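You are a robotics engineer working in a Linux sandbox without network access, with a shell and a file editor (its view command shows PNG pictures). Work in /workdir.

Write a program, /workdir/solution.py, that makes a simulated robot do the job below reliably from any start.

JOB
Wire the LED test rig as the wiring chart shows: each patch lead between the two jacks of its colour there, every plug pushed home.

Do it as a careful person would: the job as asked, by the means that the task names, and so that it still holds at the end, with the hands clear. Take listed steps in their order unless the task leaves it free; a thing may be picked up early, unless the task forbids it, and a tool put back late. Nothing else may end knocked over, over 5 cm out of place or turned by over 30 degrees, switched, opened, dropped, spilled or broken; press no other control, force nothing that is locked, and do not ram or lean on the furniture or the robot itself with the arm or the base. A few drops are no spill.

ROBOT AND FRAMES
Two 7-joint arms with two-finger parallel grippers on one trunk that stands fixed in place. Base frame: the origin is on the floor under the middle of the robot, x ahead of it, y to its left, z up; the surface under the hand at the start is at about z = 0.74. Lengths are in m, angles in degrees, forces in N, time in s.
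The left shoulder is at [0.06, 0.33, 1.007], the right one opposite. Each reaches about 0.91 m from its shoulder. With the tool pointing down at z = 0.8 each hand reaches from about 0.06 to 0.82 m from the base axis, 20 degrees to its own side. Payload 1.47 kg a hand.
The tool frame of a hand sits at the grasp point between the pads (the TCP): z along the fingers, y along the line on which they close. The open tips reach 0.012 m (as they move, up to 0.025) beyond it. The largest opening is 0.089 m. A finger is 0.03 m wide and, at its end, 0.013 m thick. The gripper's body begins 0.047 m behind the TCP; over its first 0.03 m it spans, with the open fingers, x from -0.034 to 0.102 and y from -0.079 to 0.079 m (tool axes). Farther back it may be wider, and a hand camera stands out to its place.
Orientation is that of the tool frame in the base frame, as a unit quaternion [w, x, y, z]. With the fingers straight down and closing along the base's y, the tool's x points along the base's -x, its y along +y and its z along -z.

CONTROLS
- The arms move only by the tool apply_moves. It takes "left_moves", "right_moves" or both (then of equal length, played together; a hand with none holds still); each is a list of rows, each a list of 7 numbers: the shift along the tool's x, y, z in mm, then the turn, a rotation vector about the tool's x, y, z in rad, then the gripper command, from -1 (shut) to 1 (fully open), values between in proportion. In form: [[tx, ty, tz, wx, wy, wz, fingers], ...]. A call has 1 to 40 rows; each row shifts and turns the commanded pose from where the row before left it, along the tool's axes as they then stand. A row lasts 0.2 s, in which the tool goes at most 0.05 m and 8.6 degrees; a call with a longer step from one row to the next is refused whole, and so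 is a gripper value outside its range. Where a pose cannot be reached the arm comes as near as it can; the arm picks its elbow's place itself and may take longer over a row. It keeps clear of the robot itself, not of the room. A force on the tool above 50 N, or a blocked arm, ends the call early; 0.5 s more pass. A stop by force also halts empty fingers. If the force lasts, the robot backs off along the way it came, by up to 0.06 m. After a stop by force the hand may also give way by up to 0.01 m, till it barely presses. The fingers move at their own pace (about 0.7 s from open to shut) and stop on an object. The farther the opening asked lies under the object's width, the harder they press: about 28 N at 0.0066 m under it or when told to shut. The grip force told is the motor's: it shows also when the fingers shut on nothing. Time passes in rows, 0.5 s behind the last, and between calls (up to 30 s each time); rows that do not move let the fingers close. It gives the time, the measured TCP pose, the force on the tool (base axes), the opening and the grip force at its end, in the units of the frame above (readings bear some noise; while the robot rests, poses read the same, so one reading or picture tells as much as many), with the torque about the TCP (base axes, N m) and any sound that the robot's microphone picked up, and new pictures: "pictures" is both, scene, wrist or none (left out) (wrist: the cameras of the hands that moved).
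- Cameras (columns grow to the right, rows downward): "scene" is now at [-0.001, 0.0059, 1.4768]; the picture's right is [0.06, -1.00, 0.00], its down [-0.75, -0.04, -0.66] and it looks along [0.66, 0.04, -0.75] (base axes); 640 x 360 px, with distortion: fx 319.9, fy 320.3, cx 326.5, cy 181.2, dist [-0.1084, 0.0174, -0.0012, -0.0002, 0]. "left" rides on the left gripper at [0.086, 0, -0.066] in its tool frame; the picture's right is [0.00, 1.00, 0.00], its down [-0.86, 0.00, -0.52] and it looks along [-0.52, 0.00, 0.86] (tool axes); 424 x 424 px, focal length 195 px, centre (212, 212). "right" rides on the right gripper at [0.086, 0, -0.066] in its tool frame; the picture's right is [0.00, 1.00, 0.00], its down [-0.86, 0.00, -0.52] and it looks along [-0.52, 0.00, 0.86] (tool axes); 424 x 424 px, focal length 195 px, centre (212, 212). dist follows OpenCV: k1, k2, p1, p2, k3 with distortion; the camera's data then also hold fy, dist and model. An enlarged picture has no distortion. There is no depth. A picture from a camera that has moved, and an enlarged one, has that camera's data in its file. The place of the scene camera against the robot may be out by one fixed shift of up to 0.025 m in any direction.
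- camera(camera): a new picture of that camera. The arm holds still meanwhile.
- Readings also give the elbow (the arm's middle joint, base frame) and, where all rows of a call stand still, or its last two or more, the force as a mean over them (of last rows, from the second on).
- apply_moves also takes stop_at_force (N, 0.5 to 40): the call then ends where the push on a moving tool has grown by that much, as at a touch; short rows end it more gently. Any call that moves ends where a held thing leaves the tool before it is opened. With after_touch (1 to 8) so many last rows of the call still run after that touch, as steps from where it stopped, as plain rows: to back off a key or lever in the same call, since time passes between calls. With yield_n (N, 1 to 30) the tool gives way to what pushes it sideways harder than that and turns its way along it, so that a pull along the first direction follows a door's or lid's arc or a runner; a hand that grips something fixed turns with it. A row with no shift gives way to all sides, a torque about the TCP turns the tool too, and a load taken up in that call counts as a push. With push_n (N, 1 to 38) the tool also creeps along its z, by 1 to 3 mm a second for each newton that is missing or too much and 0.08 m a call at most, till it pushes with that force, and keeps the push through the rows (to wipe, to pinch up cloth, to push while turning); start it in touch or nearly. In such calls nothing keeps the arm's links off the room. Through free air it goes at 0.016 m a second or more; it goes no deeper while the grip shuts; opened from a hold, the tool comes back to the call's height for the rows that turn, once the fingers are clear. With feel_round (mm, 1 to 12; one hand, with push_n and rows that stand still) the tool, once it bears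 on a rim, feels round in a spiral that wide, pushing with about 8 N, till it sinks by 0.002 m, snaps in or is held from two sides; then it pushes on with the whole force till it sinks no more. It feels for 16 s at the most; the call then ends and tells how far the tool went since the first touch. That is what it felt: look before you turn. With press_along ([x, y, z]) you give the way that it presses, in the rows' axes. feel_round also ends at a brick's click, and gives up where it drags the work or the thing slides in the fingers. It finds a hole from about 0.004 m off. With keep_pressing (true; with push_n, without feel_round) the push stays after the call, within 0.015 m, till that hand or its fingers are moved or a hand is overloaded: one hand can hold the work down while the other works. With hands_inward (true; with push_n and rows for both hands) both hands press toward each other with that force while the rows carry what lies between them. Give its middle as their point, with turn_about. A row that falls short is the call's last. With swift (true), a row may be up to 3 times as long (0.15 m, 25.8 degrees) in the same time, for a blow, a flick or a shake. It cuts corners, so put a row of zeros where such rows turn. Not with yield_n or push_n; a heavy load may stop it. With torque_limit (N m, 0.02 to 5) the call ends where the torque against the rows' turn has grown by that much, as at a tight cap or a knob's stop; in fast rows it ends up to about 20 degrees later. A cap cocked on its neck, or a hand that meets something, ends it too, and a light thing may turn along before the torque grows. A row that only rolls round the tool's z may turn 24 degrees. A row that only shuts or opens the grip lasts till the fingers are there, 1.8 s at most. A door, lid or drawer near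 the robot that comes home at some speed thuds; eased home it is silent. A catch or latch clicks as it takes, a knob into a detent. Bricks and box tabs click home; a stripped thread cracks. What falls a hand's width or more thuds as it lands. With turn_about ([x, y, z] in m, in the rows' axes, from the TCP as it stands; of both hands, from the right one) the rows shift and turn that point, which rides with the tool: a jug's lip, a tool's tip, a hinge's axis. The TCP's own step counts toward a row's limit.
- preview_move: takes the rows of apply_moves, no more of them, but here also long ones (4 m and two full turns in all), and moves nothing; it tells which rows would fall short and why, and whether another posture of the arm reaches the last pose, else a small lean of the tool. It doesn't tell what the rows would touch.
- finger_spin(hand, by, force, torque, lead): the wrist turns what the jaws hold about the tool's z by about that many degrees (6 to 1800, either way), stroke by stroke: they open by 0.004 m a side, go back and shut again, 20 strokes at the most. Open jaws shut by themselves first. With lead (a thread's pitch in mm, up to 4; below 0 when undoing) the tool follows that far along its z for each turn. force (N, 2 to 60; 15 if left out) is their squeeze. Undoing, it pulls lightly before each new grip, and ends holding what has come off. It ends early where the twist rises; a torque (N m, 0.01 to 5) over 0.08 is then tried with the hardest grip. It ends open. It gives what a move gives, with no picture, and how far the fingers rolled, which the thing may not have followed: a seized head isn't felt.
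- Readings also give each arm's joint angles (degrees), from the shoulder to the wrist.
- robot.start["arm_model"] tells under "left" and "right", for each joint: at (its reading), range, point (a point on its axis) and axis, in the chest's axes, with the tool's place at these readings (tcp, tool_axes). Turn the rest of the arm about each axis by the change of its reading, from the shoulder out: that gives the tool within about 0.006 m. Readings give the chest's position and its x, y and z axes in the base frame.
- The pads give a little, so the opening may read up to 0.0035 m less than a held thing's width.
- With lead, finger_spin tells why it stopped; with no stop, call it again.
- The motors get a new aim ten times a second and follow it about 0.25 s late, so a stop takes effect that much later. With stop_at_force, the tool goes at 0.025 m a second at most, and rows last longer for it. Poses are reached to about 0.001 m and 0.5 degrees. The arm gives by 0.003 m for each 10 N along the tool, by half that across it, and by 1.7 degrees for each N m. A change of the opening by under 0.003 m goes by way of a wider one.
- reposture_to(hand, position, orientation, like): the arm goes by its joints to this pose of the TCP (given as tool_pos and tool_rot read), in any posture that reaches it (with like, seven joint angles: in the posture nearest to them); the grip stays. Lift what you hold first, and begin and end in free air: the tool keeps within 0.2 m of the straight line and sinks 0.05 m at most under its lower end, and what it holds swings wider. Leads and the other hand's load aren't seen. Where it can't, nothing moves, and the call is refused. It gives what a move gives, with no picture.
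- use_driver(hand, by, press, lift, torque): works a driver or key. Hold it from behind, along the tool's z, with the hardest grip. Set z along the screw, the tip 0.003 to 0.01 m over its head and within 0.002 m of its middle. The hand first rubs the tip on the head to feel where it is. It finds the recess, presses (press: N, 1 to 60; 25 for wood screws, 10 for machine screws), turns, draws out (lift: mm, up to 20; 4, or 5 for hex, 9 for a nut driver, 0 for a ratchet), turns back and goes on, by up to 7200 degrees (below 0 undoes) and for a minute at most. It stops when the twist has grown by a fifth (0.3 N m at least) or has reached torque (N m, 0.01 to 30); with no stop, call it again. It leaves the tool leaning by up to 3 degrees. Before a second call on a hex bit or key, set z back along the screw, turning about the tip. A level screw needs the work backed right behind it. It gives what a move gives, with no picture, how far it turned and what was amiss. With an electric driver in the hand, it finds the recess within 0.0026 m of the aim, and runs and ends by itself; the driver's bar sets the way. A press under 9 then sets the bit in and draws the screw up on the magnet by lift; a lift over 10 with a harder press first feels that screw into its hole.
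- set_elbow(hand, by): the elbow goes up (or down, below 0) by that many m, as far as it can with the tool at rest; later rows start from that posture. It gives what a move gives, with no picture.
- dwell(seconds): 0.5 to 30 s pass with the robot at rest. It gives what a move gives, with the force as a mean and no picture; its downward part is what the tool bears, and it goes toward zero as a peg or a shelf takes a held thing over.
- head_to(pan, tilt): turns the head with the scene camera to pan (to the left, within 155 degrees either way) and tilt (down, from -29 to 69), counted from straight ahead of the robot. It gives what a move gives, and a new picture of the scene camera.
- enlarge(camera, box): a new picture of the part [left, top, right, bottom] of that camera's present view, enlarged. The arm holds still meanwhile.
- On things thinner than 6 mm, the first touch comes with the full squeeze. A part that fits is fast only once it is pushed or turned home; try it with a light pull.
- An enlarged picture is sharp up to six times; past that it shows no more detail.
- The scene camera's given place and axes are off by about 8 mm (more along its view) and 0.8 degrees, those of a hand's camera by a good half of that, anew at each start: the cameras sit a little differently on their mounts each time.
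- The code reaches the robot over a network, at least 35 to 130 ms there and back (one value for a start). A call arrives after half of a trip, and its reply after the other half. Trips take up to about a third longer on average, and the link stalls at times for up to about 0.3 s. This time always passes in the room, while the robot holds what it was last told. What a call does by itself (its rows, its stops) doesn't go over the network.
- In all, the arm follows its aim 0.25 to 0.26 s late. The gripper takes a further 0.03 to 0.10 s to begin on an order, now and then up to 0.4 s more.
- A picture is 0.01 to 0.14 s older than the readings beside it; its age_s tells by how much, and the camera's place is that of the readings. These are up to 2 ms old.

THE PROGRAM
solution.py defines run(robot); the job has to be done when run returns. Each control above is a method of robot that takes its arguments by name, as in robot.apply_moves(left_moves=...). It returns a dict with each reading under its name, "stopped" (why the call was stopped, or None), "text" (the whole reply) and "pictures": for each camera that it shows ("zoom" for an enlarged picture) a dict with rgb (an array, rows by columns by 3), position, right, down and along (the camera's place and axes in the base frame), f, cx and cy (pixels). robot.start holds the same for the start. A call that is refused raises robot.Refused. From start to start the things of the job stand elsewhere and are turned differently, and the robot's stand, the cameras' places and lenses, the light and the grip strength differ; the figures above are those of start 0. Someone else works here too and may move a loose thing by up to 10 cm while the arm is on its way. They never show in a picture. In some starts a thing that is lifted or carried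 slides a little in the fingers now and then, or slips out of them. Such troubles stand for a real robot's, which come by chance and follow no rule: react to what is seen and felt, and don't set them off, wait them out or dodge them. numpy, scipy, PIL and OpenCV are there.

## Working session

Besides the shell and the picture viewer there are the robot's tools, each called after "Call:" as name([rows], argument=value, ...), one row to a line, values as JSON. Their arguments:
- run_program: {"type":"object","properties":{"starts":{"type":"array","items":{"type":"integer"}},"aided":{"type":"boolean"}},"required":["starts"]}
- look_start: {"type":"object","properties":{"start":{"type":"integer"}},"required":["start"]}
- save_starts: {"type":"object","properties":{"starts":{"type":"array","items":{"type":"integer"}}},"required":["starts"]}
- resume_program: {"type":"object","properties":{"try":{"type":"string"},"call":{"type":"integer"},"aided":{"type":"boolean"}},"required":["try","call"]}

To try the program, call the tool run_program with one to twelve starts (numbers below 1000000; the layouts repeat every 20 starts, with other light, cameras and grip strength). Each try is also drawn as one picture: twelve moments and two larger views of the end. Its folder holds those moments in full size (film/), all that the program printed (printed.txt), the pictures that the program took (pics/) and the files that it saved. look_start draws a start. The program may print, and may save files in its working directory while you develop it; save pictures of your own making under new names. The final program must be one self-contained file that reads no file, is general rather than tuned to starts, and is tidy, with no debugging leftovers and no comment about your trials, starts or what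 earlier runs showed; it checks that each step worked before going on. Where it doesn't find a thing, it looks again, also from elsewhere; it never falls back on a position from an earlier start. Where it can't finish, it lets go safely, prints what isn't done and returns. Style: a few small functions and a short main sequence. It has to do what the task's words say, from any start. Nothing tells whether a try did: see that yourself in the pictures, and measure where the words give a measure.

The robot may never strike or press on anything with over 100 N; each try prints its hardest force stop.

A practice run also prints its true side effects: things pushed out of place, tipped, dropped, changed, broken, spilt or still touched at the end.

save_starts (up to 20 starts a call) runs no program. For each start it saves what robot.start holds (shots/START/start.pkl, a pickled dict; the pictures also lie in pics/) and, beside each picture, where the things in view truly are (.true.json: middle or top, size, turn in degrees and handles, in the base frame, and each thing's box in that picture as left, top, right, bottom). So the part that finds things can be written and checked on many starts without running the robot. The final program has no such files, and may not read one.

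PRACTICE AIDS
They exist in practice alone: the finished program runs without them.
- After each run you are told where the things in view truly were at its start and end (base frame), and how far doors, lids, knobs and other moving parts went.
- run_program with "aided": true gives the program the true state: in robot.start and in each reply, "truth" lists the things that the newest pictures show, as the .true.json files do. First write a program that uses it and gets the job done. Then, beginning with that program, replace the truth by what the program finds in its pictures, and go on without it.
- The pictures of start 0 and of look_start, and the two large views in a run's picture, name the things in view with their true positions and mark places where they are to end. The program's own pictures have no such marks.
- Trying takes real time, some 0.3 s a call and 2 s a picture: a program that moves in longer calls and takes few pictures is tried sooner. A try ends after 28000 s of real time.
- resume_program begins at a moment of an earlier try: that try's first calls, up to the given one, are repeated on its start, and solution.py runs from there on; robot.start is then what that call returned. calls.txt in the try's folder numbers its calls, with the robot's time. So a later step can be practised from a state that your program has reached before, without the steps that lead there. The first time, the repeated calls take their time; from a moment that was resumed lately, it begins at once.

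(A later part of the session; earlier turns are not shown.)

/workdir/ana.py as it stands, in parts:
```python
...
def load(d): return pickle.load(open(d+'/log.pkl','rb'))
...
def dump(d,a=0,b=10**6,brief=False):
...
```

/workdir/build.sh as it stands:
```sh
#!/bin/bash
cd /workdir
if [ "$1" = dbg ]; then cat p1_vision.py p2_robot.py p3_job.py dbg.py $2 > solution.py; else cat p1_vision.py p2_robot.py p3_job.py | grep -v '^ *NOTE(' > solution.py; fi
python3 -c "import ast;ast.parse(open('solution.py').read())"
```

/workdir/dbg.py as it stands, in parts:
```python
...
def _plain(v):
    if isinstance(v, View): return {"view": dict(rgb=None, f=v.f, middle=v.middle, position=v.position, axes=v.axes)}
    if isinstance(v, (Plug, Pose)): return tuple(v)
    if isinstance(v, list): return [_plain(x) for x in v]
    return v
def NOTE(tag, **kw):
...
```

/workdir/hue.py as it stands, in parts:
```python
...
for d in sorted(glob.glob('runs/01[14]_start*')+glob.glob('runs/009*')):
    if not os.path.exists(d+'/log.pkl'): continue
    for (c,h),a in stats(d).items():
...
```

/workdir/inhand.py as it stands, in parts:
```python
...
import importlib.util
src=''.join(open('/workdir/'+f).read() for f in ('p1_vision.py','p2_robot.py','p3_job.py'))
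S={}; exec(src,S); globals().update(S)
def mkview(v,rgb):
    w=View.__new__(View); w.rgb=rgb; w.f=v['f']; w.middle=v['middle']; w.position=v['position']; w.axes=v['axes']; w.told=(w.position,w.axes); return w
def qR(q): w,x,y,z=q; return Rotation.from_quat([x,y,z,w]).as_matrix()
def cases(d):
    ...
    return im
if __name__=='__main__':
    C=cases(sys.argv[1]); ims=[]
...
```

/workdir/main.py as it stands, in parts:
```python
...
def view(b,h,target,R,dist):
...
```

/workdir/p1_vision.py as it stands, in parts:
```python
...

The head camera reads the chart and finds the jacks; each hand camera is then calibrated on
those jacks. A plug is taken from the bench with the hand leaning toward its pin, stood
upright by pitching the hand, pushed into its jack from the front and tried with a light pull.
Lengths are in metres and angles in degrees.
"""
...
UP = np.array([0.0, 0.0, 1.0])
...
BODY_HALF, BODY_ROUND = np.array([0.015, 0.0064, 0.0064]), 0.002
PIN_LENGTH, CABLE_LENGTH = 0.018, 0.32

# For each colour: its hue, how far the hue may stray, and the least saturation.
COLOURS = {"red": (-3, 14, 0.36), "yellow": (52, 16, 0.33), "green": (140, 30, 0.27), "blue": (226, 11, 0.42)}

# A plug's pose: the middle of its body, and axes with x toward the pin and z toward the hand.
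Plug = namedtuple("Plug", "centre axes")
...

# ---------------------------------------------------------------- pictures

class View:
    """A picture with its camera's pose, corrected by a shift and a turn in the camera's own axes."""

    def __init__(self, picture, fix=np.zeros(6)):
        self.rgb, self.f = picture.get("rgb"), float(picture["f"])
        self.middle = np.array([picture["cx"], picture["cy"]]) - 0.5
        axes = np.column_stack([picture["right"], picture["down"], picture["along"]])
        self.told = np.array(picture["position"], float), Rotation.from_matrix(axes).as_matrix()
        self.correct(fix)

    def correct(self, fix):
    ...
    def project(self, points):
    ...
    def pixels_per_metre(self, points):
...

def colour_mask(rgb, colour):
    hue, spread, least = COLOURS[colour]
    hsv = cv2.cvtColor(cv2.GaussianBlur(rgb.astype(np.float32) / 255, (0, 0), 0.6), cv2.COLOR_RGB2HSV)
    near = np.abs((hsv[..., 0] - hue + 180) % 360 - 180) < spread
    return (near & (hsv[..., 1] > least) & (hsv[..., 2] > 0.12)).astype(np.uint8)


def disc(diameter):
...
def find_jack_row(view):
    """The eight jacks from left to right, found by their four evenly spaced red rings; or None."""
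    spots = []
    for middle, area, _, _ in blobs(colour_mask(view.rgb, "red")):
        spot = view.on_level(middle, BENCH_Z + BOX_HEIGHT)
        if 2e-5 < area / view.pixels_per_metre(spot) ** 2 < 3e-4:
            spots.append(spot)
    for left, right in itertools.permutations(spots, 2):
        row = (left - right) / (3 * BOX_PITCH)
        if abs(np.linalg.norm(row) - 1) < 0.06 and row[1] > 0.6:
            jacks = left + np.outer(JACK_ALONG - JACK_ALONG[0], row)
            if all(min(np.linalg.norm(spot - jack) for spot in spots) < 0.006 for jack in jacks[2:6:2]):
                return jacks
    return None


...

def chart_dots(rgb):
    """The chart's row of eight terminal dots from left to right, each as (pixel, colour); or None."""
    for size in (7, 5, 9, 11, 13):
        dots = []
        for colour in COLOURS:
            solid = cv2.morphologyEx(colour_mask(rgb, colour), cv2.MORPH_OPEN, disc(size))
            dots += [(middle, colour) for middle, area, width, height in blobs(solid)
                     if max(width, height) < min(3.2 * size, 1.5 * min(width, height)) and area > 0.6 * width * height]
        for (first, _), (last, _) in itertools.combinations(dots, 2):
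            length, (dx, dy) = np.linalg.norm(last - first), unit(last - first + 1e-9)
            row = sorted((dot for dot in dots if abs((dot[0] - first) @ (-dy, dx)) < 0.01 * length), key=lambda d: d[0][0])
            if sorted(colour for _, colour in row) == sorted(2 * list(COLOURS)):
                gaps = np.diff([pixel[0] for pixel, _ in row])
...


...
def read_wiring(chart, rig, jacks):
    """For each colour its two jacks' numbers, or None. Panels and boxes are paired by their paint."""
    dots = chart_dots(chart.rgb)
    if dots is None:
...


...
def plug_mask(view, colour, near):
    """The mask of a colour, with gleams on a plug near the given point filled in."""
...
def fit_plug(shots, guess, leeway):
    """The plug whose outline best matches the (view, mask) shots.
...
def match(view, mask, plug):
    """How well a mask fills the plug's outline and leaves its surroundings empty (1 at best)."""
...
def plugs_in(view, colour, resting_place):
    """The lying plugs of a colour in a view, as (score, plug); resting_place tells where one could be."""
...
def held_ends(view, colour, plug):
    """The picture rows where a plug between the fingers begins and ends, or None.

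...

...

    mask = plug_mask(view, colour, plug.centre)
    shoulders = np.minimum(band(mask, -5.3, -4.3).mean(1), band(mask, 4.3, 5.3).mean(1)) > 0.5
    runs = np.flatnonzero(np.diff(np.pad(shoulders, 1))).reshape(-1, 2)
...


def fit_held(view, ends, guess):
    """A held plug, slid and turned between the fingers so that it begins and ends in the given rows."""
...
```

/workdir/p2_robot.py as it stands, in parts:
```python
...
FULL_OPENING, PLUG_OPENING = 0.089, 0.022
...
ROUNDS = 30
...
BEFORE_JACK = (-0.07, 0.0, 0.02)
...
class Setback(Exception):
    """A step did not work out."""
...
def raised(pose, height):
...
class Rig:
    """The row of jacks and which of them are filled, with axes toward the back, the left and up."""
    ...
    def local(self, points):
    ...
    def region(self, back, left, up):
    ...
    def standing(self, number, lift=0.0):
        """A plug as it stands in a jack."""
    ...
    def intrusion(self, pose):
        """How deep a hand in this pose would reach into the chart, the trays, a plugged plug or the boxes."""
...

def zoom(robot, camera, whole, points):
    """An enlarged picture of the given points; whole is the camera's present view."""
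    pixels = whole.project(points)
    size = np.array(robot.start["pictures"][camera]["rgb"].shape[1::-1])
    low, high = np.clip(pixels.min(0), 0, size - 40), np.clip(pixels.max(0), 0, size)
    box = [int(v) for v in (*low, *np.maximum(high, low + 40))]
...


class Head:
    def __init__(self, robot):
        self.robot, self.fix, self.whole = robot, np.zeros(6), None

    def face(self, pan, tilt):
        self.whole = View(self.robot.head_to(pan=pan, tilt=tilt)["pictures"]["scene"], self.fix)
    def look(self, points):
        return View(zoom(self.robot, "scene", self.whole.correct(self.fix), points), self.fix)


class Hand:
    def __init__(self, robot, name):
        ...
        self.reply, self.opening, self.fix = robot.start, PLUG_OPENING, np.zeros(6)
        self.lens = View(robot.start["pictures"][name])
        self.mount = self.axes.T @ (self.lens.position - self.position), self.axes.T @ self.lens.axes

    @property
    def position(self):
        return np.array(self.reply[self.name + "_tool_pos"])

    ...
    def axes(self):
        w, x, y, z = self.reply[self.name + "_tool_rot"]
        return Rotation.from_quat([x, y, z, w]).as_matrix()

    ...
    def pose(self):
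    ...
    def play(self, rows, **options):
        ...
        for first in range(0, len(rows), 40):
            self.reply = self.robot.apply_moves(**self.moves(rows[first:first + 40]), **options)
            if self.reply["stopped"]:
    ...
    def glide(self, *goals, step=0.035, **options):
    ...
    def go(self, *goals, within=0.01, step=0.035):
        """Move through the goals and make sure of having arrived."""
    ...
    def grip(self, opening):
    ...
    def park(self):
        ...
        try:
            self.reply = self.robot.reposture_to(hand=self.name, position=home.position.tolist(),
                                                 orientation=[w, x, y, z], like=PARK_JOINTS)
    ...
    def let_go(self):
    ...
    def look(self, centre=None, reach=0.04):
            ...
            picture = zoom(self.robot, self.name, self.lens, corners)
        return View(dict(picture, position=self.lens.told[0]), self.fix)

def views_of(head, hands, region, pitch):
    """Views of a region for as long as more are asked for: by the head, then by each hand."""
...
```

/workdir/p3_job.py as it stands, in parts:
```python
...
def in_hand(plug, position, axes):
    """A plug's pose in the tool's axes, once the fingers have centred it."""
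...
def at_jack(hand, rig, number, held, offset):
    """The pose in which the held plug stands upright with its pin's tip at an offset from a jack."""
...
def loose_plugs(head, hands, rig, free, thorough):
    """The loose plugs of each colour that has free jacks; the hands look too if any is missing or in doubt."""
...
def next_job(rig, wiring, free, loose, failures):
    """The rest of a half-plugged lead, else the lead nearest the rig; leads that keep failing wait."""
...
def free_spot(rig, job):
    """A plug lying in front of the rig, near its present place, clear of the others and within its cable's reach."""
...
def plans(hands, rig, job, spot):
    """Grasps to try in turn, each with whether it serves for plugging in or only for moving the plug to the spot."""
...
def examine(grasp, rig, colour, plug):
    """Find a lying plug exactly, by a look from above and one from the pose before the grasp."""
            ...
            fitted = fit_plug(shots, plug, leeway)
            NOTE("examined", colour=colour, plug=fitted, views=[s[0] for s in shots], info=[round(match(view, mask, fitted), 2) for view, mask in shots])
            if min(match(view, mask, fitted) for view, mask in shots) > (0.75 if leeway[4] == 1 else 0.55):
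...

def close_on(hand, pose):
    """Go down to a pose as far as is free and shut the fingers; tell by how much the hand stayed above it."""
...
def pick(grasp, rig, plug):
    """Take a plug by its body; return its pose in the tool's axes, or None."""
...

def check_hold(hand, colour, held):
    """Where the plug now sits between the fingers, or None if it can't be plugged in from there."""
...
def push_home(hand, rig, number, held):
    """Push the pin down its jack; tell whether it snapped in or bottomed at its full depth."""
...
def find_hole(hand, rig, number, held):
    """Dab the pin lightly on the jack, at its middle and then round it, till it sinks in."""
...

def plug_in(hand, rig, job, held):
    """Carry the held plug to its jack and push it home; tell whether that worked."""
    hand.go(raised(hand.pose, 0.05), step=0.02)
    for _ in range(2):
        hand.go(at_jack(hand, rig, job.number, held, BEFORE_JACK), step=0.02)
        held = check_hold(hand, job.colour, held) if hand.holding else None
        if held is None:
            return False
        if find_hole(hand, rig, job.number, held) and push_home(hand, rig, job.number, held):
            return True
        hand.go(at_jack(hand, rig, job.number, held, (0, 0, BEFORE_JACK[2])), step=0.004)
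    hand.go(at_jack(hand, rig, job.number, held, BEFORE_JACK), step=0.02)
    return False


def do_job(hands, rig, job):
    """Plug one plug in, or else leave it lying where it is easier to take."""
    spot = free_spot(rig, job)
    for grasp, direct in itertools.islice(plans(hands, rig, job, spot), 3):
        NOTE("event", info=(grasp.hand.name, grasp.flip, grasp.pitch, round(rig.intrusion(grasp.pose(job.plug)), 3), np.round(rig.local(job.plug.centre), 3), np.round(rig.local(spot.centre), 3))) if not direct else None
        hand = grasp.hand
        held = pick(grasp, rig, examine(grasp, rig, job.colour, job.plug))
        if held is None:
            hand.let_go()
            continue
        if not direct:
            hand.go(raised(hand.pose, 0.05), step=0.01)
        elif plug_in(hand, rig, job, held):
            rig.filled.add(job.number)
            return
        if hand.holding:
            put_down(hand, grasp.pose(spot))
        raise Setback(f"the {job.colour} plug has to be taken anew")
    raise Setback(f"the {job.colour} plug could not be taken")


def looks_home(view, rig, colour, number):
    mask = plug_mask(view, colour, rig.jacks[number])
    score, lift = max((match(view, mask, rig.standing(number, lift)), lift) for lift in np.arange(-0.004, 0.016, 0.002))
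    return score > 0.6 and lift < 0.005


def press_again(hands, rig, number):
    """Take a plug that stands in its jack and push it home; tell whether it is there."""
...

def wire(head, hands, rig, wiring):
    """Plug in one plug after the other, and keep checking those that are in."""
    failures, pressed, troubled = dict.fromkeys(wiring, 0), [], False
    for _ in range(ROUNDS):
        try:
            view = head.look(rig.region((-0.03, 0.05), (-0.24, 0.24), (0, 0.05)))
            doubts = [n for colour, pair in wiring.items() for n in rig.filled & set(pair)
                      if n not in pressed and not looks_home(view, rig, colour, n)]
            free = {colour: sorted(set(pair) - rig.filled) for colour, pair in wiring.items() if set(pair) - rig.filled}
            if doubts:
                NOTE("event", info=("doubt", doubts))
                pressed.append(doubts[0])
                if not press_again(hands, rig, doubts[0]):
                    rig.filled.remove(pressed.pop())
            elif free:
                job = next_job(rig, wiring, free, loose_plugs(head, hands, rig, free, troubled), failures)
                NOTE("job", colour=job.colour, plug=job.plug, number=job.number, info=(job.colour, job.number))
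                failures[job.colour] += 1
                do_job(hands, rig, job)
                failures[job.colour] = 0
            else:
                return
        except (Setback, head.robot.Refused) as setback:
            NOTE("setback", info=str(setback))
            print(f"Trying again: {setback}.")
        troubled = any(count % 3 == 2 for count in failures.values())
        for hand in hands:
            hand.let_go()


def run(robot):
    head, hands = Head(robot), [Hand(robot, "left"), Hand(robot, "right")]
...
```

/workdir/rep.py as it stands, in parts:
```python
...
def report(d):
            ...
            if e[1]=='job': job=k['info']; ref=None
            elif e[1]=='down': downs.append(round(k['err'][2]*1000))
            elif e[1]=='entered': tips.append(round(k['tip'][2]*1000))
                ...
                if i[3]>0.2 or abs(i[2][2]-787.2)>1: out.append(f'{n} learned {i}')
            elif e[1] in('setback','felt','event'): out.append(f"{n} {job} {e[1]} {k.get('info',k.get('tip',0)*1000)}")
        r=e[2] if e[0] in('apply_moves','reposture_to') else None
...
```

```bash
cd /workdir && cp p1_vision.py old_p1_v3.py && cp p2_robot.py old_p2_v3.py && cp p3_job.py old_p3_v3.py && python3 - <<'E'
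import re
def sub(f,a,b,n=1):
    s=open(f).read(); assert s.count(a)>=1,(f,a); 
    if n==1: assert s.count(a)==1,(f,a,s.count(a))
    open(f,'w').write(s.replace(a,b))
f='p1_vision.py'
sub(f,'''The head camera reads the chart and finds the jacks; each hand camera is then calibrated on
those jacks. A plug is taken from the bench with the hand leaning toward its pin, stood
upright by pitching the hand, pushed into its jack from the front and tried with a light pull.
Lengths are in metres and angles in degrees.''','''The head camera finds the jacks and reads the chart; all cameras are calibrated on the jacks.
A plug is taken from the bench with the hand leaning toward its pin, stood upright by pitching
the hand, checked in the fingers and pushed into its jack till it snaps home. Before each new
plug the bench is searched afresh and the plugs that are already in are checked.
Lengths are in metres and angles in degrees.''')
sub(f,'PIN_LENGTH, CABLE_LENGTH = 0.018, 0.32','PIN_LENGTH = 0.018')
sub(f,'''"blue": (226, 11, 0.42)}
''','''"blue": (226, 11, 0.42)}
ROOM_TINT = np.array([1.04, 1.0, 1.085])
''')
sub(f,'''    def __init__(self, picture, fix=np.zeros(6)):
        self.rgb, self.f = picture.get("rgb"), float(picture["f"])''','''    def __init__(self, picture, fix=np.zeros(6), balance=1.0):
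        self.rgb, self.f, self.balance = picture["rgb"], float(picture["f"]), balance''')
sub(f,'''def colour_mask(rgb, colour):
    hue, spread, least = COLOURS[colour]
    hsv = cv2.cvtColor(cv2.GaussianBlur(rgb.astype(np.float32) / 255, (0, 0), 0.6), cv2.COLOR_RGB2HSV)
    near = np.abs((hsv[..., 0] - hue + 180) % 360 - 180) < spread
    return (near & (hsv[..., 1] > least) & (hsv[..., 2] > 0.12)).astype(np.uint8)
''','''def white_balance(rgb):
    """The gains that take a camera's colour cast out, from a picture of the mostly grey room."""
    pixels = rgb[(rgb.min(2) > 30) & (rgb.max(2) < 250)].astype(float)
    return ROOM_TINT / np.median(pixels / pixels[:, 1:2], axis=0)


def colour_mask(view, colour):
    """The pixels of a colour; a channel at its limit is also tried as being brighter than it reads."""
    hue, spread, least = COLOURS[colour]
    mask = np.zeros(view.rgb.shape[:2], np.uint8)
    for boost in (1.0, 1.15):
        rgb = view.rgb * np.where(view.rgb > 250, boost, 1.0) * view.balance / 255
        hsv = cv2.cvtColor(cv2.GaussianBlur(rgb.astype(np.float32), (0, 0), 0.6), cv2.COLOR_RGB2HSV)
        near = np.abs((hsv[..., 0] - hue + 180) % 360 - 180) < spread
        mask |= near & (hsv[..., 1] > least) & (hsv[..., 2] > 0.12)
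    return mask
''')
sub(f,'colour_mask(view.rgb, ','colour_mask(view, ',0)
sub(f,'def chart_dots(rgb):','def chart_dots(view):')
sub(f,'colour_mask(rgb, colour), cv2.MORPH_OPEN','colour_mask(view, colour), cv2.MORPH_OPEN')
sub(f,'chart_dots(chart.rgb)','chart_dots(chart)')
f='p2_robot.py'
sub(f,'''def zoom(robot, camera, whole, points):
    """An enlarged picture of the given points; whole is the camera's present view."""
    pixels = whole.project(points)
    size = np.array(robot.start["pictures"][camera]["rgb"].shape[1::-1])
''','''def zoom(robot, camera, whole, points):
    """An enlarged picture of the given points; whole is the camera's present view."""
    pixels, size = whole.project(points), np.array(whole.rgb.shape[1::-1])
''')
sub(f,'''        self.robot, self.fix, self.whole = robot, np.zeros(6), None
''','''        self.robot, self.fix, self.whole = robot, np.zeros(6), None
        self.balance = white_balance(robot.start["pictures"]["scene"]["rgb"])
''')
sub(f,'self.whole.correct(self.fix), points), self.fix)','self.whole.correct(self.fix), points), self.fix, self.balance)')
sub(f,'''        self.lens = View(robot.start["pictures"][name])
''','''        self.lens = View(robot.start["pictures"][name])
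        self.balance = white_balance(self.lens.rgb)
''')
sub(f,'position=self.lens.told[0]), self.fix)','position=self.lens.told[0]), self.fix, self.balance)')
f='p3_job.py'
s=open(f).read()
a=s.index('def close_on('); b=s.index('def check_hold(')
s=s[:a]+'''def pick(grasp, rig, colour, plug):
    """Take a plug by its body; return its pose in the tool's axes, or None."""
    hand, aside = grasp.hand, -0.014 * rig.axes[:, 0]
    for last_try in (False, True):
        plug = examine(grasp, rig, colour, plug)
        hand.go(raised(grasp.pose(plug), 0.018), within=0.0008)
        hand.glide(grasp.pose(plug), step=0.004, stop_at_force=5)
        NOTE("down", err=hand.position - grasp.pose(plug).position)
        on_a_box = hand.position[2] > grasp.pose(plug).position[2] + 0.002 and -0.08 < rig.local(plug.centre)[0] < -0.04
        hand.grip(0.0)
        if last_try or not (on_a_box and hand.holding):
            return in_hand(plug, hand.position, hand.axes) if hand.holding else None
        # The hand rests on a box: draw the plug out from there, to take it deeper.
        plug = plug._replace(centre=plug.centre + aside)
        hand.go(raised(hand.pose._replace(position=hand.position + aside), 0.001), step=0.005)
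        hand.grip(PLUG_OPENING)
        hand.go(raised(hand.pose, 0.05), step=0.02)


def put_down(hand, pose):
    clear = raised(hand.pose, 0.025)
    hand.glide(clear, step=0.004)
    hand.glide(raised(pose, max(0.05, clear.position[2] - pose.position[2])), raised(pose, 0.025), step=0.02)
    hand.glide(pose, step=0.003, stop_at_force=3)


'''+s[b:]
a=s.index('def plug_in('); b=s.index('def press_again(')
s=s[:a]+'''def plug_in(hand, rig, job, held):
    """Carry the held plug to its jack, push it home and release it."""
    for _ in range(2):
        hand.go(at_jack(hand, rig, job.number, held, BEFORE_JACK), step=0.02)
        held = check_hold(hand, job.colour, held) if hand.holding else None
        if held is None:
            raise Setback(f"the {job.colour} plug slipped in the fingers")
        if find_hole(hand, rig, job.number, held) and push_home(hand, rig, job.number, held):
            rig.filled.add(job.number)
            hand.grip(PLUG_OPENING)
            return
        hand.go(at_jack(hand, rig, job.number, held, (0, 0, BEFORE_JACK[2])), step=0.004)
    raise Setback(f"the {job.colour} plug did not go in")


def do_job(hands, rig, job):
    """Plug one plug in, or else leave it lying where it is easier to take."""
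    spot = free_spot(rig, job)
    for grasp, direct in itertools.islice(plans(hands, rig, job, spot), 3):
        NOTE("event", info=(grasp.hand.name, grasp.flip, grasp.pitch, round(rig.intrusion(grasp.pose(job.plug)), 3), np.round(rig.local(job.plug.centre), 3), np.round(rig.local(spot.centre), 3))) if not direct else None
        hand = grasp.hand
        held = pick(grasp, rig, job.colour, job.plug)
        if held is None:
            hand.let_go()
            continue
        try:
            hand.go(raised(hand.pose, 0.05), step=0.02)
            if direct:
                plug_in(hand, rig, job, held)
        finally:
            if hand.holding:
                put_down(hand, grasp.pose(spot))
        return
    raise Setback(f"the {job.colour} plug could not be taken")


def looks_home(view, rig, colour, number):
    mask = plug_mask(view, colour, rig.jacks[number])
    score, lift = max((match(view, mask, rig.standing(number, lift)), lift) for lift in np.arange(-0.004, 0.016, 0.002))
    NOTE("home", info=(colour, number, round(score, 2), round(lift * 1000))) if score < 0.7 or lift > 0.003 else None
    return score > 0.6 and lift < 0.005


def doubtful_jacks(head, hands, rig, wiring, trusted):
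    """The filled jacks in which no camera sees the plug standing at its full depth."""
    doubts = {number: colour for colour, pair in wiring.items() for number in pair if number in rig.filled - trusted}
    views = views_of(head, hands, rig.region((-0.03, 0.05), (-0.24, 0.24), (0, 0.05)), 55)
    while doubts and (view := next(views, None)):
        doubts = {number: colour for number, colour in doubts.items() if not looks_home(view, rig, colour, number)}
    return list(doubts)


'''+s[b:]
a=s.index('def wire('); b=s.index('def run(')
s=s[:a]+'''def wire(head, hands, rig, wiring):
    """Plug in one plug after the other, and keep checking those that are in."""
    failures, pressed = dict.fromkeys(wiring, 0), set()
    for _ in range(ROUNDS):
        free = {colour: sorted(set(pair) - rig.filled) for colour, pair in wiring.items() if set(pair) - rig.filled}
        try:
            if doubts := doubtful_jacks(head, hands, rig, wiring, pressed):
                NOTE("event", info=("doubt", doubts))
                rig.filled.remove(doubts[0])
                if press_again(hands, rig, doubts[0]):
                    rig.filled.add(doubts[0])
                    pressed.add(doubts[0])
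            elif free:
                thorough = any(count % 3 == 2 for count in failures.values())
                job = next_job(rig, wiring, free, loose_plugs(head, hands, rig, free, thorough), failures)
                NOTE("job", colour=job.colour, plug=job.plug, number=job.number, info=(job.colour, job.number))
                failures[job.colour] += 1
                do_job(hands, rig, job)
                if job.number in rig.filled:
                    failures[job.colour], pressed = 0, set()
            else:
                return
        except (Setback, head.robot.Refused) as setback:
            NOTE("setback", info=str(setback))
            print(f"Trying again: {setback}.")
        for hand in hands:
            hand.let_go()


'''+s[b:]
open(f,'w').write(s)
sub('dbg.py','position=v.position, axes=v.axes)','position=v.position, axes=v.axes, balance=v.balance)')
sub('inhand.py',"w.told=(w.position,w.axes); return w","w.told=(w.position,w.axes); w.balance=v.get('balance',1.0); return w")
sub('rep.py',"elif e[1]=='down': downs","elif e[1]=='down': ref=None; downs")
sub('rep.py',"in('setback','felt','event')","in('setback','felt','event','home','inject')")
E
cat > stress.py <<'E'
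# offline: re-run the vision on logged pictures with changed exposure
from inhand import *
import glob,sys
from multiprocessing import Pool
def expo(v,g):
    w=mkview(dict(f=v.f,middle=v.middle,position=v.position,axes=v.axes,balance=v.balance),np.clip(v.rgb*g,0,255).astype(np.uint8)); return w
def one(a):
    d,g=a
    L=load(d); bal={c:white_balance(L[0][2]['pictures'][c]['rgb']) for c in('scene','left','right')}
    rig=Rig([e[2]['jacks'] for e in L if e[0]=='note' and e[1]=='learned'][0]); res={}; rec=[]; sc=[]; colour=None; mv=None
    def V(note,en):
        v=mkview(dict(note['view'],balance=bal[en[1]['camera']]),en[2]['pictures']['zoom']['rgb']); return expo(v,g)
    def add(k,ok,info=None): res.setdefault(k,[]).append((ok,info))
    for e in L:
        if e[0]=='enlarge':
            rec.append(e)
            if e[1]['camera']=='scene': sc.append(expo(View(e[2]['pictures']['zoom'],np.zeros(6),bal['scene']),g))
        if e[0] in('apply_moves','reposture_to'): mv=e[2]
        if e[0]!='note': continue
        if e[1]=='examined':
            colour=e[2]['colour']; p=Plug(*e[2]['plug']); vs=[V(v,en) for v,en in zip(e[2]['views'],rec[-2:])]
            seen=[q for _,q in plugs_in(vs[0],colour,rig.resting_place)]
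            add('top',bool(seen),colour)
            if seen:
                q=min(seen,key=lambda q:np.linalg.norm(q.centre-p.centre)); shots=[(v,plug_mask(v,colour,q.centre)) for v in vs]
                q=fit_plug(shots,q,(0.01,0.01,0.01,30,1,20)); m=min(match(v,k,q) for v,k in shots); err=np.linalg.norm(q.centre-p.centre)*1000
                add('fit',m>0.75 and err<1.2,(colour,round(m,2),round(err,1)))
        if e[1]=='hold' and 'held' in e[2]:
            h=rec[-1][1]['camera']; P=np.array(mv[h+'_tool_pos']); R=qR(mv[h+'_tool_rot']); held=Plug(*e[2]['held']); guess=Plug(P+R@held.centre,R@held.axes)
            v=V(e[2]['view'],rec[-1]); en=held_ends(v,colour,guess); e0=held_ends(expo(mkview(dict(e[2]['view']['view'],balance=v.balance),rec[-1][2]['pictures']['zoom']['rgb']),1),colour,guess)
            err=np.abs(en-e0).max()/v.pixels_per_metre(guess.centre)*1000 if en is not None and e0 is not None else 99
            add('hold',err<0.7,(colour,round(err,1)))
        if e[1]=='scan' and not e[2].get('home') and 'scan' not in res and rec[-1][1]['camera']=='scene':
            v=V(e[2]['view'],rec[-1])
            for c in COLOURS:
                s=[round(x[0],2) for x in plugs_in(v,c,rig.resting_place)]; add('scan',len(s)>=2 and s[1]>0.75 and (len(s)==2 or s[2]<s[1]-0.05),(c,s))
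    rows=find_jack_row(sc[0]); add('row',rows is not None)
    w=read_wiring(sc[2],sc[1],rows if rows is not None else rig.jacks); add('chart',w is not None and {k:sorted(v) for k,v in w.items()}=={'red':[0,4],'yellow':[5,6],'green':[2,7],'blue':[1,3]},w)
    return d,g,res
if __name__=='__main__':
    runs=[d for d in sorted(sum([glob.glob(p) for p in sys.argv[2:]],[]))]
    for g in map(float,sys.argv[1].split(',')):
        R=Pool(4).map(one,[(d,g) for d in runs]); print('gain',g)
        for k in('row','chart','scan','top','fit','hold'):
            al=[(d[5:],x) for d,_,r in R for x in r.get(k,[])]; bad=[(d,x[1]) for d,x in al if not x[0]]
            print('  ',k,len(al)-len(bad),'/',len(al),str(bad[:6]).replace('np.float64',''))
E
nproc; time OMP_NUM_THREADS=1 python3 stress.py 1,0.6,1.35,1.6 'runs/011*' 'runs/014*'
```

```text
2
gain 1.0
   row 9 / 9 []
   chart 9 / 9 []
   scan 36 / 36 []
   top 74 / 74 []
   fit 72 / 74 [('011_start8', ('blue', 0.91, (2.2))), ('011_start8', ('yellow', 0.96, (1.2)))]
   hold 173 / 173 []
gain 0.6
   row 9 / 9 []
   chart 9 / 9 []
   scan 36 / 36 []
   top 74 / 74 []
   fit 72 / 74 [('011_start8', ('blue', 0.93, (2.1))), ('011_start8', ('yellow', 0.96, (1.2)))]
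   hold 146 / 173 [('011_start1', ('green', (16.7))), ('011_start1', ('red', (16.4))), ('011_start1', ('blue', (11.2))), ('011_start11', ('blue', (11.5))), ('011_start2', ('green', 99)), ('011_start2', ('green', 99))]
gain 1.35
   row 9 / 9 []
   chart 9 / 9 []
   scan 34 / 36 [('011_start4', ('blue', [0.97, 0.66, 0.55])), ('011_start5', ('blue', [0.96, 0.8, 0.76, 0.69]))]
   top 72 / 74 [('011_start8', 'blue'), ('014_start6', 'blue')]
   fit 69 / 72 [('011_start1', ('yellow', 0.72, (0.6))), ('011_start8', ('yellow', 0.96, (1.4))), ('014_start6', ('yellow', 0.74, (1.1)))]
   hold 166 / 173 [('011_start2', ('green', (11.2))), ('011_start2', ('blue', (9.2))), ('011_start4', ('green', (10.8))), ('011_start5', ('blue', (10.7))), ('011_start5', ('blue', (10.9))), ('011_start8', ('green', (10.6)))]
gain 1.6
   row 9 / 9 []
   chart 9 / 9 []
   scan 27 / 36 [('011_start1', ('yellow', [0.94, 0.86, 0.81])), ('011_start1', ('blue', [0.93])), ('011_start2', ('blue', [0.95])), ('011_start4', ('blue', [0.92])), ('011_start5', ('blue', [0.84])), ('011_start8', ('blue', [0.95]))]
   top 65 / 74 [('011_start1', 'blue'), ('011_start1', 'yellow'), ('011_start5', 'blue'), ('011_start8', 'blue'), ('014_start10', 'yellow'), ('014_start6', 'green')]
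   fit 61 / 65 [('011_start4', ('blue', 0.87, (1.4))), ('011_start5', ('blue', 0.41, (1.5))), ('011_start8', ('yellow', 0.85, (1.7))), ('014_start9', ('blue', 0.82, (1.6)))]
   hold 158 / 173 [('011_start11', ('blue', (12.3))), ('011_start2', ('green', (11.2))), ('011_start2', ('blue', (9.2))), ('011_start4', ('green', (10.8))), ('011_start4', ('yellow', (16.6))), ('011_start5', ('blue', (12.2)))]
real	1m36.733s
user	2m45.283s
sys	0m17.492s
```

```bash
cd /workdir && cat > hold2.py <<'E'
from inhand import *
import glob,pickle,os
if not os.path.exists('viz/holds.pkl') or len(sys.argv)>1:
    C=[]
    for d in sorted(glob.glob('runs/011*')+glob.glob('runs/01[4-9]*')+glob.glob('runs/0[2-9]*')):
        if not os.path.exists(d+'/log.pkl'): continue
        L=load(d); 
        if not [e for e in L if e[0]=='note' and e[1]=='learned']: continue
        jx=[e[2]['jacks'] for e in L if e[0]=='note' and e[1]=='learned'][0][0,0]
        for c in cases(d):
            c['view'].balance=white_balance(L[0][2]['pictures'][c['hand']]['rgb']); c['d']=d[5:]
            if c['P'][2]>0.83 and c['P'][0]<jx-0.07 and abs(c['R'][2,2])<0.6: C.append(dict(c,view=c['view'].__dict__,held=tuple(c['held'])))
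    pickle.dump(C,open('viz/holds.pkl','wb'))
C=pickle.load(open('viz/holds.pkl','rb')); ims=[]; print(len(C))
for g in (0.5,0.7,1.35,1.6):
  nb=0
  for c in C:
    held=Plug(*c['held']); guess=Plug(c['P']+c['R']@held.centre,c['R']@held.axes)
    v0=mkview(c['view'],c['view']['rgb']); v=mkview(c['view'],np.clip(v0.rgb*g,0,255).astype(np.uint8))
    e0=held_ends(v0,c['colour'],guess); e=held_ends(v,c['colour'],guess); mm=v.pixels_per_metre(guess.centre)/1000
    if e is None or e0 is None or np.abs(e-e0).max()/mm>0.7:
        nb+=1; im=v.rgb.copy(); im=np.clip(im*(1.0 if g>1 else 1.5/g),0,255).astype(np.uint8)
        for ee,col in((e0,(0,255,0)),(e,(255,0,255))):
            if ee is not None:
                for y in ee: cv2.line(im,(0,int(y)),(im.shape[1] if col[1]==0 else 150,int(y)),col,2)
        cv2.drawContours(im,cv2.findContours(plug_mask(v,c['colour'],guess.centre),cv2.RETR_LIST,1)[0],-1,(255,255,255),1)
        im=cv2.resize(im,(200,200),interpolation=cv2.INTER_AREA); cv2.putText(im,f"{g} {c['d']}",(2,12),0,0.4,(255,255,0),1)
        if nb<=6: ims.append(im)
  print(g,nb)
while len(ims)%6 or not ims: ims.append(np.zeros((200,200,3),np.uint8))
cv2.imwrite('viz/m.png',np.vstack([np.hstack(ims[i:i+6]) for i in range(0,len(ims),6)])[...,::-1])
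E
python3 hold2.py
```

```text
75
0.5 2
0.7 0
1.35 2
1.6 5
```

View /workdir/viz/m.png

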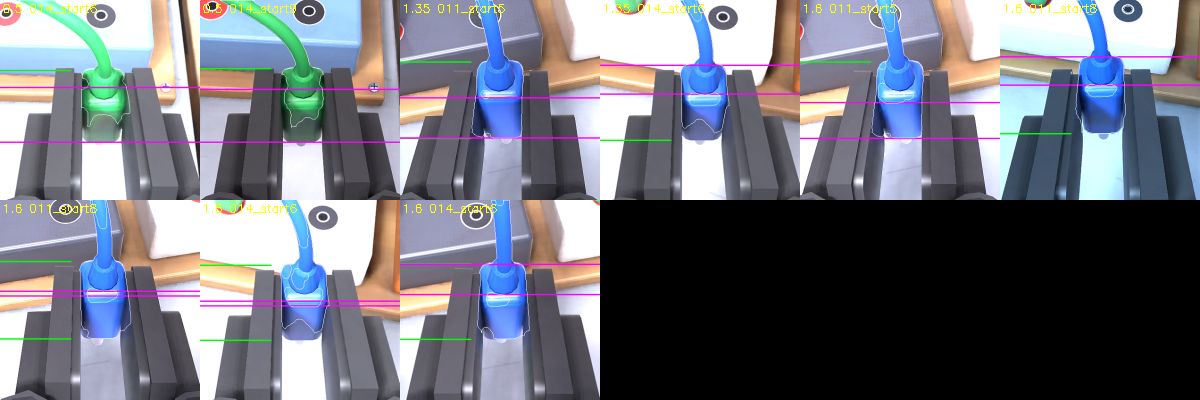

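```bash
cd /workdir && cat > ed.py <<'E'
def sub(f,a,b,n=1):
    s=open(f).read(); assert s.count(a)>=1,(f,a)
    if n==1: assert s.count(a)==1,(f,a,s.count(a))
    open(f,'w').write(s.replace(a,b))
def between(f,a,b,new):
    s=open(f).read(); i=s.index(a); j=s.index(b,i) if b else len(s); open(f,'w').write(s[:i]+new+s[j:])
P1,P2,P3='p1_vision.py','p2_robot.py','p3_job.py'
E
python3 - <<'E'
from ed import *
sub(P1,'''    mask = plug_mask(view, colour, plug.centre)
    shoulders''','''    mask = cv2.morphologyEx(colour_mask(view, colour), cv2.MORPH_CLOSE, disc(5 * mm))
    shoulders''')
sub(P1,'hsv[..., 2] > 0.12','hsv[..., 2] > 0.09')
E
python3 hold2.py; python3 - <<'E'
import sys; sys.argv=sys.argv[:1]
from inhand import *
import pickle
C=pickle.load(open('viz/holds.pkl','rb')); E=[]
for c in C:
    held=Plug(*c['held']); guess=Plug(c['P']+c['R']@held.centre,c['R']@held.axes); v=mkview(c['view'],c['view']['rgb'])
    p=fit_held(v,held_ends(v,c['colour'],guess),guess); t=c['truth']
    if t: 
        e=(p.centre+p.axes[:,0]*0.0095-t['centre'])*1000; E.append([*e,np.degrees(np.arccos(-p.axes[2,0]))-min(t['tilt'],180-t['tilt'])])
        if np.abs(e).max()>2: print(c['d'],c['colour'],np.round(E[-1],1),t['tilt'])
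print(np.round(np.mean(E,0),2),np.round(np.std(E,0),2))
E
```

```text
75
0.5 0
0.7 0
1.35 0
1.6 0
011_start1 blue [ 0.   0.1 -2.2 -0.5] 1
011_start1 yellow [ 0.4 -0.2 -2.   0.6] 0
011_start5 blue [ 0.1  0.2 -2.3 -0.5] 1
011_start8 green [-0.3  0.4 -2.2  0.4] 0
011_start8 green [-0.3  0.1 -2.1  0.2] 1
014_start10 yellow [ 0.6 -0.1 -3.  -0.5] 2
014_start10 yellow [ 0.4  0.1 -2.  -0.4] 1
014_start6 green [ 0.2 -0.  -2.1  0.2] 0
014_start6 green [-1.8 -0.5  2.   2.3] 0
014_start6 blue [-0.2 -0.5 -2.1  0.6] 0
014_start6 yellow [ 0.5  0.  -2.3 -0.4] 1
014_start9 blue [ 0.1  0.7 -2.1 -0.2] 1
014_start9 yellow [ 0.8  0.3 -2.5  0.3] 1
[-0.   0.  -1.3 -0.2] [0.5 0.3 0.9 0.8]
```

```bash
cd /workdir && cat > inj.py <<'E'


# ---- fault injection (development only)
_F = {}
_play, _push_home, _run2, _pick = Hand.play, push_home, run, pick
def pick(grasp, rig, colour, plug):
    held = _pick(grasp, rig, colour, plug)
    _F["picks"] += 1
    if held is not None and _F["picks"] in _F["drops"]:
        _F["countdown"] = int(_F["rng"].integers(3, 30))
    return held
def play(self, rows, **options):
    if _F.get("countdown") is not None and self.opening == 0 and not options:
        if _F["countdown"] < len(rows) - 2:
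            k, _F["countdown"] = _F["countdown"], None
            moves = self.moves(rows[:40])
            for row in moves[self.name + "_moves"][k:k + 3]:
                row[6] = -0.5
            self.reply = self.robot.apply_moves(**moves)
            self.reply = self.robot.apply_moves(**self.moves([[0] * 6] * 3))
            NOTE("inject", info=("drop", k, len(rows)))
            return True
        _F["countdown"] -= len(rows) - 2
    return _play(self, rows, **options)
Hand.play = play
def push_home(hand, rig, number, held):
    _F["pushes"] += 1
    _F["countdown"] = None
    if _F["pushes"] in _F["half"]:
        hand.glide(at_jack(hand, rig, number, held, -0.011 * UP), step=0.0015, stop_at_force=16)
        NOTE("inject", info=("half", number))
        return True
    return _push_home(hand, rig, number, held)
def run(robot):
    rng = np.random.default_rng(int(abs(robot.start["pictures"]["scene"]["f"]) * 1000))
    _F.update(rng=rng, picks=0, pushes=0, drops=set(rng.choice(np.arange(1, 11), 3, replace=False)), half={int(rng.integers(1, 9))})
    _run2(robot)
E
cat > final.py <<'E'
# end state of the plugs from the run's reply text is printed by the tool; this lists the last truth seen
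import sys,numpy as np
from ana import load
E
./build.sh dbg inj.py
```

```text
(no output)
```

Call:
run_program(starts=[12,14,15], aided=true)

```text
start 12: the program ran to its end; ended at 690 s after 393 calls; force stops 0; side effects: none; picture: runs/019_start12/film.png
truly, at the start (base frame, m): red patch lead middle [0.474, -0.062, 0.743]; red banana plug middle [0.474, 0.131, 0.746], turned -81.0 degrees; red banana plug middle [0.473, -0.254, 0.746], turned -79.0 degrees; yellow patch lead middle [0.412, -0.095, 0.743]; yellow banana plug middle [0.409, 0.097, 0.746], turned -106.0 degrees; yellow banana plug middle [0.414, -0.288, 0.746], turned -79.0 degrees; green patch lead middle [0.531, -0.039, 0.743]; green banana plug middle [0.543, 0.153, 0.746], turned -80.0 degrees; green banana plug middle [0.519, -0.231, 0.746], turned -76.0 degrees; blue patch lead middle [0.433, -0.031, 0.743]; blue banana plug middle [0.431, 0.162, 0.746], turned -108.0 degrees; blue banana plug middle [0.434, -0.223, 0.746], turned -76.0 degrees; heat sink middle [0.495, 0.23, 0.791], turned -90.0 degrees; smoothing capacitor middle [0.415, 0.226, 0.765], turned -90.0 degrees; fuse carrier middle [0.495, 0.283, 0.765], turned -90.0 degrees; smoothing capacitor middle [0.415, 0.28, 0.765], turned -90.0 degrees
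truly, at the end (base frame, m): red patch lead middle [0.628, 0.002, 0.864]; red banana plug middle [0.596, 0.113, 0.795], turned -8.0 degrees; red banana plug middle [0.596, -0.119, 0.795], turned -170.0 degrees; yellow patch lead middle [0.642, -0.212, 0.829]; yellow banana plug middle [0.596, -0.167, 0.795], turned -14.0 degrees; yellow banana plug middle [0.596, -0.235, 0.795], turned -86.0 degrees; green patch lead middle [0.61, -0.142, 0.857]; green banana plug middle [0.596, -0.003, 0.795], turned -13.0 degrees; green banana plug middle [0.596, -0.283, 0.795], turned -178.0 degrees; blue patch lead middle [0.643, 0.0, 0.861]; blue banana plug middle [0.596, 0.065, 0.795], turned -100.0 degrees; blue banana plug middle [0.596, -0.051, 0.795], turned -78.0 degrees; yellow duster middle [0.349, -0.491, 0.761]; cube relay middle [0.495, 0.334, 0.78], turned -90.0 degrees; square rectifier middle [0.415, 0.334, 0.755], turned -90.0 degrees; smoothing capacitor middle [0.415, 0.28, 0.765], turned -90.0 degrees
Trying again: the blue plug slipped in the fingers.
Trying again: the blue plug slipped in the fingers.
Trying again: the blue plug slipped in the fingers.
All four leads are plugged in.

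start 14: the program ran to its end; ended at 1480 s after 804 calls; force stops 2, the hardest at 73 N; side effects: none; picture: runs/019_start14/film.png
truly, at the start (base frame, m): red patch lead middle [0.548, -0.029, 0.743]; red banana plug middle [0.548, 0.164, 0.746], turned -81.0 degrees; red banana plug middle [0.547, -0.221, 0.746], turned -79.0 degrees; yellow patch lead middle [0.434, -0.03, 0.743]; yellow banana plug middle [0.435, 0.163, 0.746], turned -107.0 degrees; yellow banana plug middle [0.433, -0.222, 0.746], turned -80.0 degrees; green patch lead middle [0.579, -0.038, 0.743]; green banana plug middle [0.579, 0.155, 0.746], turned -77.0 degrees; green banana plug middle [0.579, -0.23, 0.746], turned -73.0 degrees; blue patch lead middle [0.474, 0.015, 0.743]; blue banana plug middle [0.476, 0.208, 0.746], turned -109.0 degrees; blue banana plug middle [0.472, -0.177, 0.746], turned -77.0 degrees; smoothing capacitor middle [0.465, 0.276, 0.765], turned -90.0 degrees; heat sink middle [0.545, 0.28, 0.791], turned -90.0 degrees; smoothing capacitor middle [0.465, 0.33, 0.765], turned -90.0 degrees; fuse carrier middle [0.545, 0.333, 0.765], turned -90.0 degrees
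truly, at the end (base frame, m): red patch lead middle [0.588, 0.004, 0.769]; red banana plug middle [0.572, -0.031, 0.748], turned 111.0 degrees; red banana plug middle [0.611, -0.049, 0.747], turned 0.0 degrees; yellow patch lead middle [0.654, -0.188, 0.827]; yellow banana plug middle [0.646, -0.117, 0.795], turned 8.0 degrees; yellow banana plug middle [0.646, -0.185, 0.795], turned -175.0 degrees; green patch lead middle [0.662, -0.093, 0.854]; green banana plug middle [0.646, 0.047, 0.795], turned -11.0 degrees; green banana plug middle [0.646, -0.233, 0.795], turned -176.0 degrees; blue patch lead middle [0.626, 0.081, 0.806]; blue banana plug middle [0.646, 0.115, 0.795], turned -8.0 degrees; blue banana plug middle [0.646, -0.001, 0.795], turned -167.0 degrees; yellow duster middle [0.399, -0.441, 0.761]; square rectifier middle [0.465, 0.384, 0.755], turned -90.0 degrees; smoothing capacitor middle [0.465, 0.33, 0.765], turned -90.0 degrees; cube relay middle [0.545, 0.384, 0.78], turned -90.0 degrees
Trying again: the red plug slipped in the fingers.
Trying again: the blue plug slipped in the fingers.
Trying again: the red plug did not go in.
Trying again: no loose plug was found.
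Trying again: no loose plug was found.
Trying again: no loose plug was found.
Trying again: no loose plug was found.
Trying again: no loose plug was found.
Trying again: the red plug was not where it had been seen.
Trying again: no loose plug was found.
Trying again: no loose plug was found.
Trying again: the red plug was not where it had been seen.
Trying again: no loose plug was found.
Trying again: no loose plug was found.
Trying again: no loose plug was found.
Trying again: no loose plug was found.
Trying again: no loose plug was found.
Trying again: no loose plug was found.
Not fully plugged in: red.

start 15: the program ran to its end; ended at 640 s after 377 calls; force stops 0; side effects: none; picture: runs/019_start15/film.png
truly, at the start (base frame, m): red patch lead middle [0.487, -0.028, 0.743]; red banana plug middle [0.489, 0.165, 0.746], turned -82.0 degrees; red banana plug middle [0.483, -0.22, 0.746], turned -80.0 degrees; yellow patch lead middle [0.396, -0.034, 0.743]; yellow banana plug middle [0.392, 0.158, 0.746], turned -105.0 degrees; yellow banana plug middle [0.401, -0.227, 0.746], turned -78.0 degrees; green patch lead middle [0.54, -0.022, 0.743]; green banana plug middle [0.544, 0.17, 0.746], turned -78.0 degrees; green banana plug middle [0.536, -0.214, 0.746], turned -74.0 degrees; blue patch lead middle [0.444, -0.073, 0.743]; blue banana plug middle [0.439, 0.119, 0.746], turned -107.0 degrees; blue banana plug middle [0.449, -0.265, 0.746], turned -75.0 degrees; heat sink middle [0.495, 0.23, 0.791], turned -90.0 degrees; smoothing capacitor middle [0.415, 0.226, 0.765], turned -90.0 degrees; fuse carrier middle [0.495, 0.283, 0.765], turned -90.0 degrees; smoothing capacitor middle [0.415, 0.28, 0.765], turned -90.0 degrees
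truly, at the end (base frame, m): red patch lead middle [0.633, 0.003, 0.853]; red banana plug middle [0.596, 0.113, 0.795], turned -8.0 degrees; red banana plug middle [0.596, -0.119, 0.8], turned -171.0 degrees; yellow patch lead middle [0.589, -0.246, 0.822]; yellow banana plug middle [0.596, -0.167, 0.795], turned -15.0 degrees; yellow banana plug middle [0.596, -0.235, 0.795], turned -176.0 degrees; green patch lead middle [0.611, -0.142, 0.854]; green banana plug middle [0.596, -0.003, 0.795], turned 76.0 degrees; green banana plug middle [0.596, -0.283, 0.795], turned -178.0 degrees; blue patch lead middle [0.624, 0.012, 0.895]; blue banana plug middle [0.596, 0.065, 0.795], turned -10.0 degrees; blue banana plug middle [0.596, -0.051, 0.795], turned -169.0 degrees; yellow duster middle [0.349, -0.491, 0.761]; cube relay middle [0.495, 0.334, 0.78], turned -90.0 degrees; square rectifier middle [0.415, 0.334, 0.755], turned -90.0 degrees; smoothing capacitor middle [0.415, 0.28, 0.765], turned -90.0 degrees
Trying again: the green plug slipped in the fingers.
Trying again: the yellow plug slipped in the fingers.
All four leads are plugged in.
```

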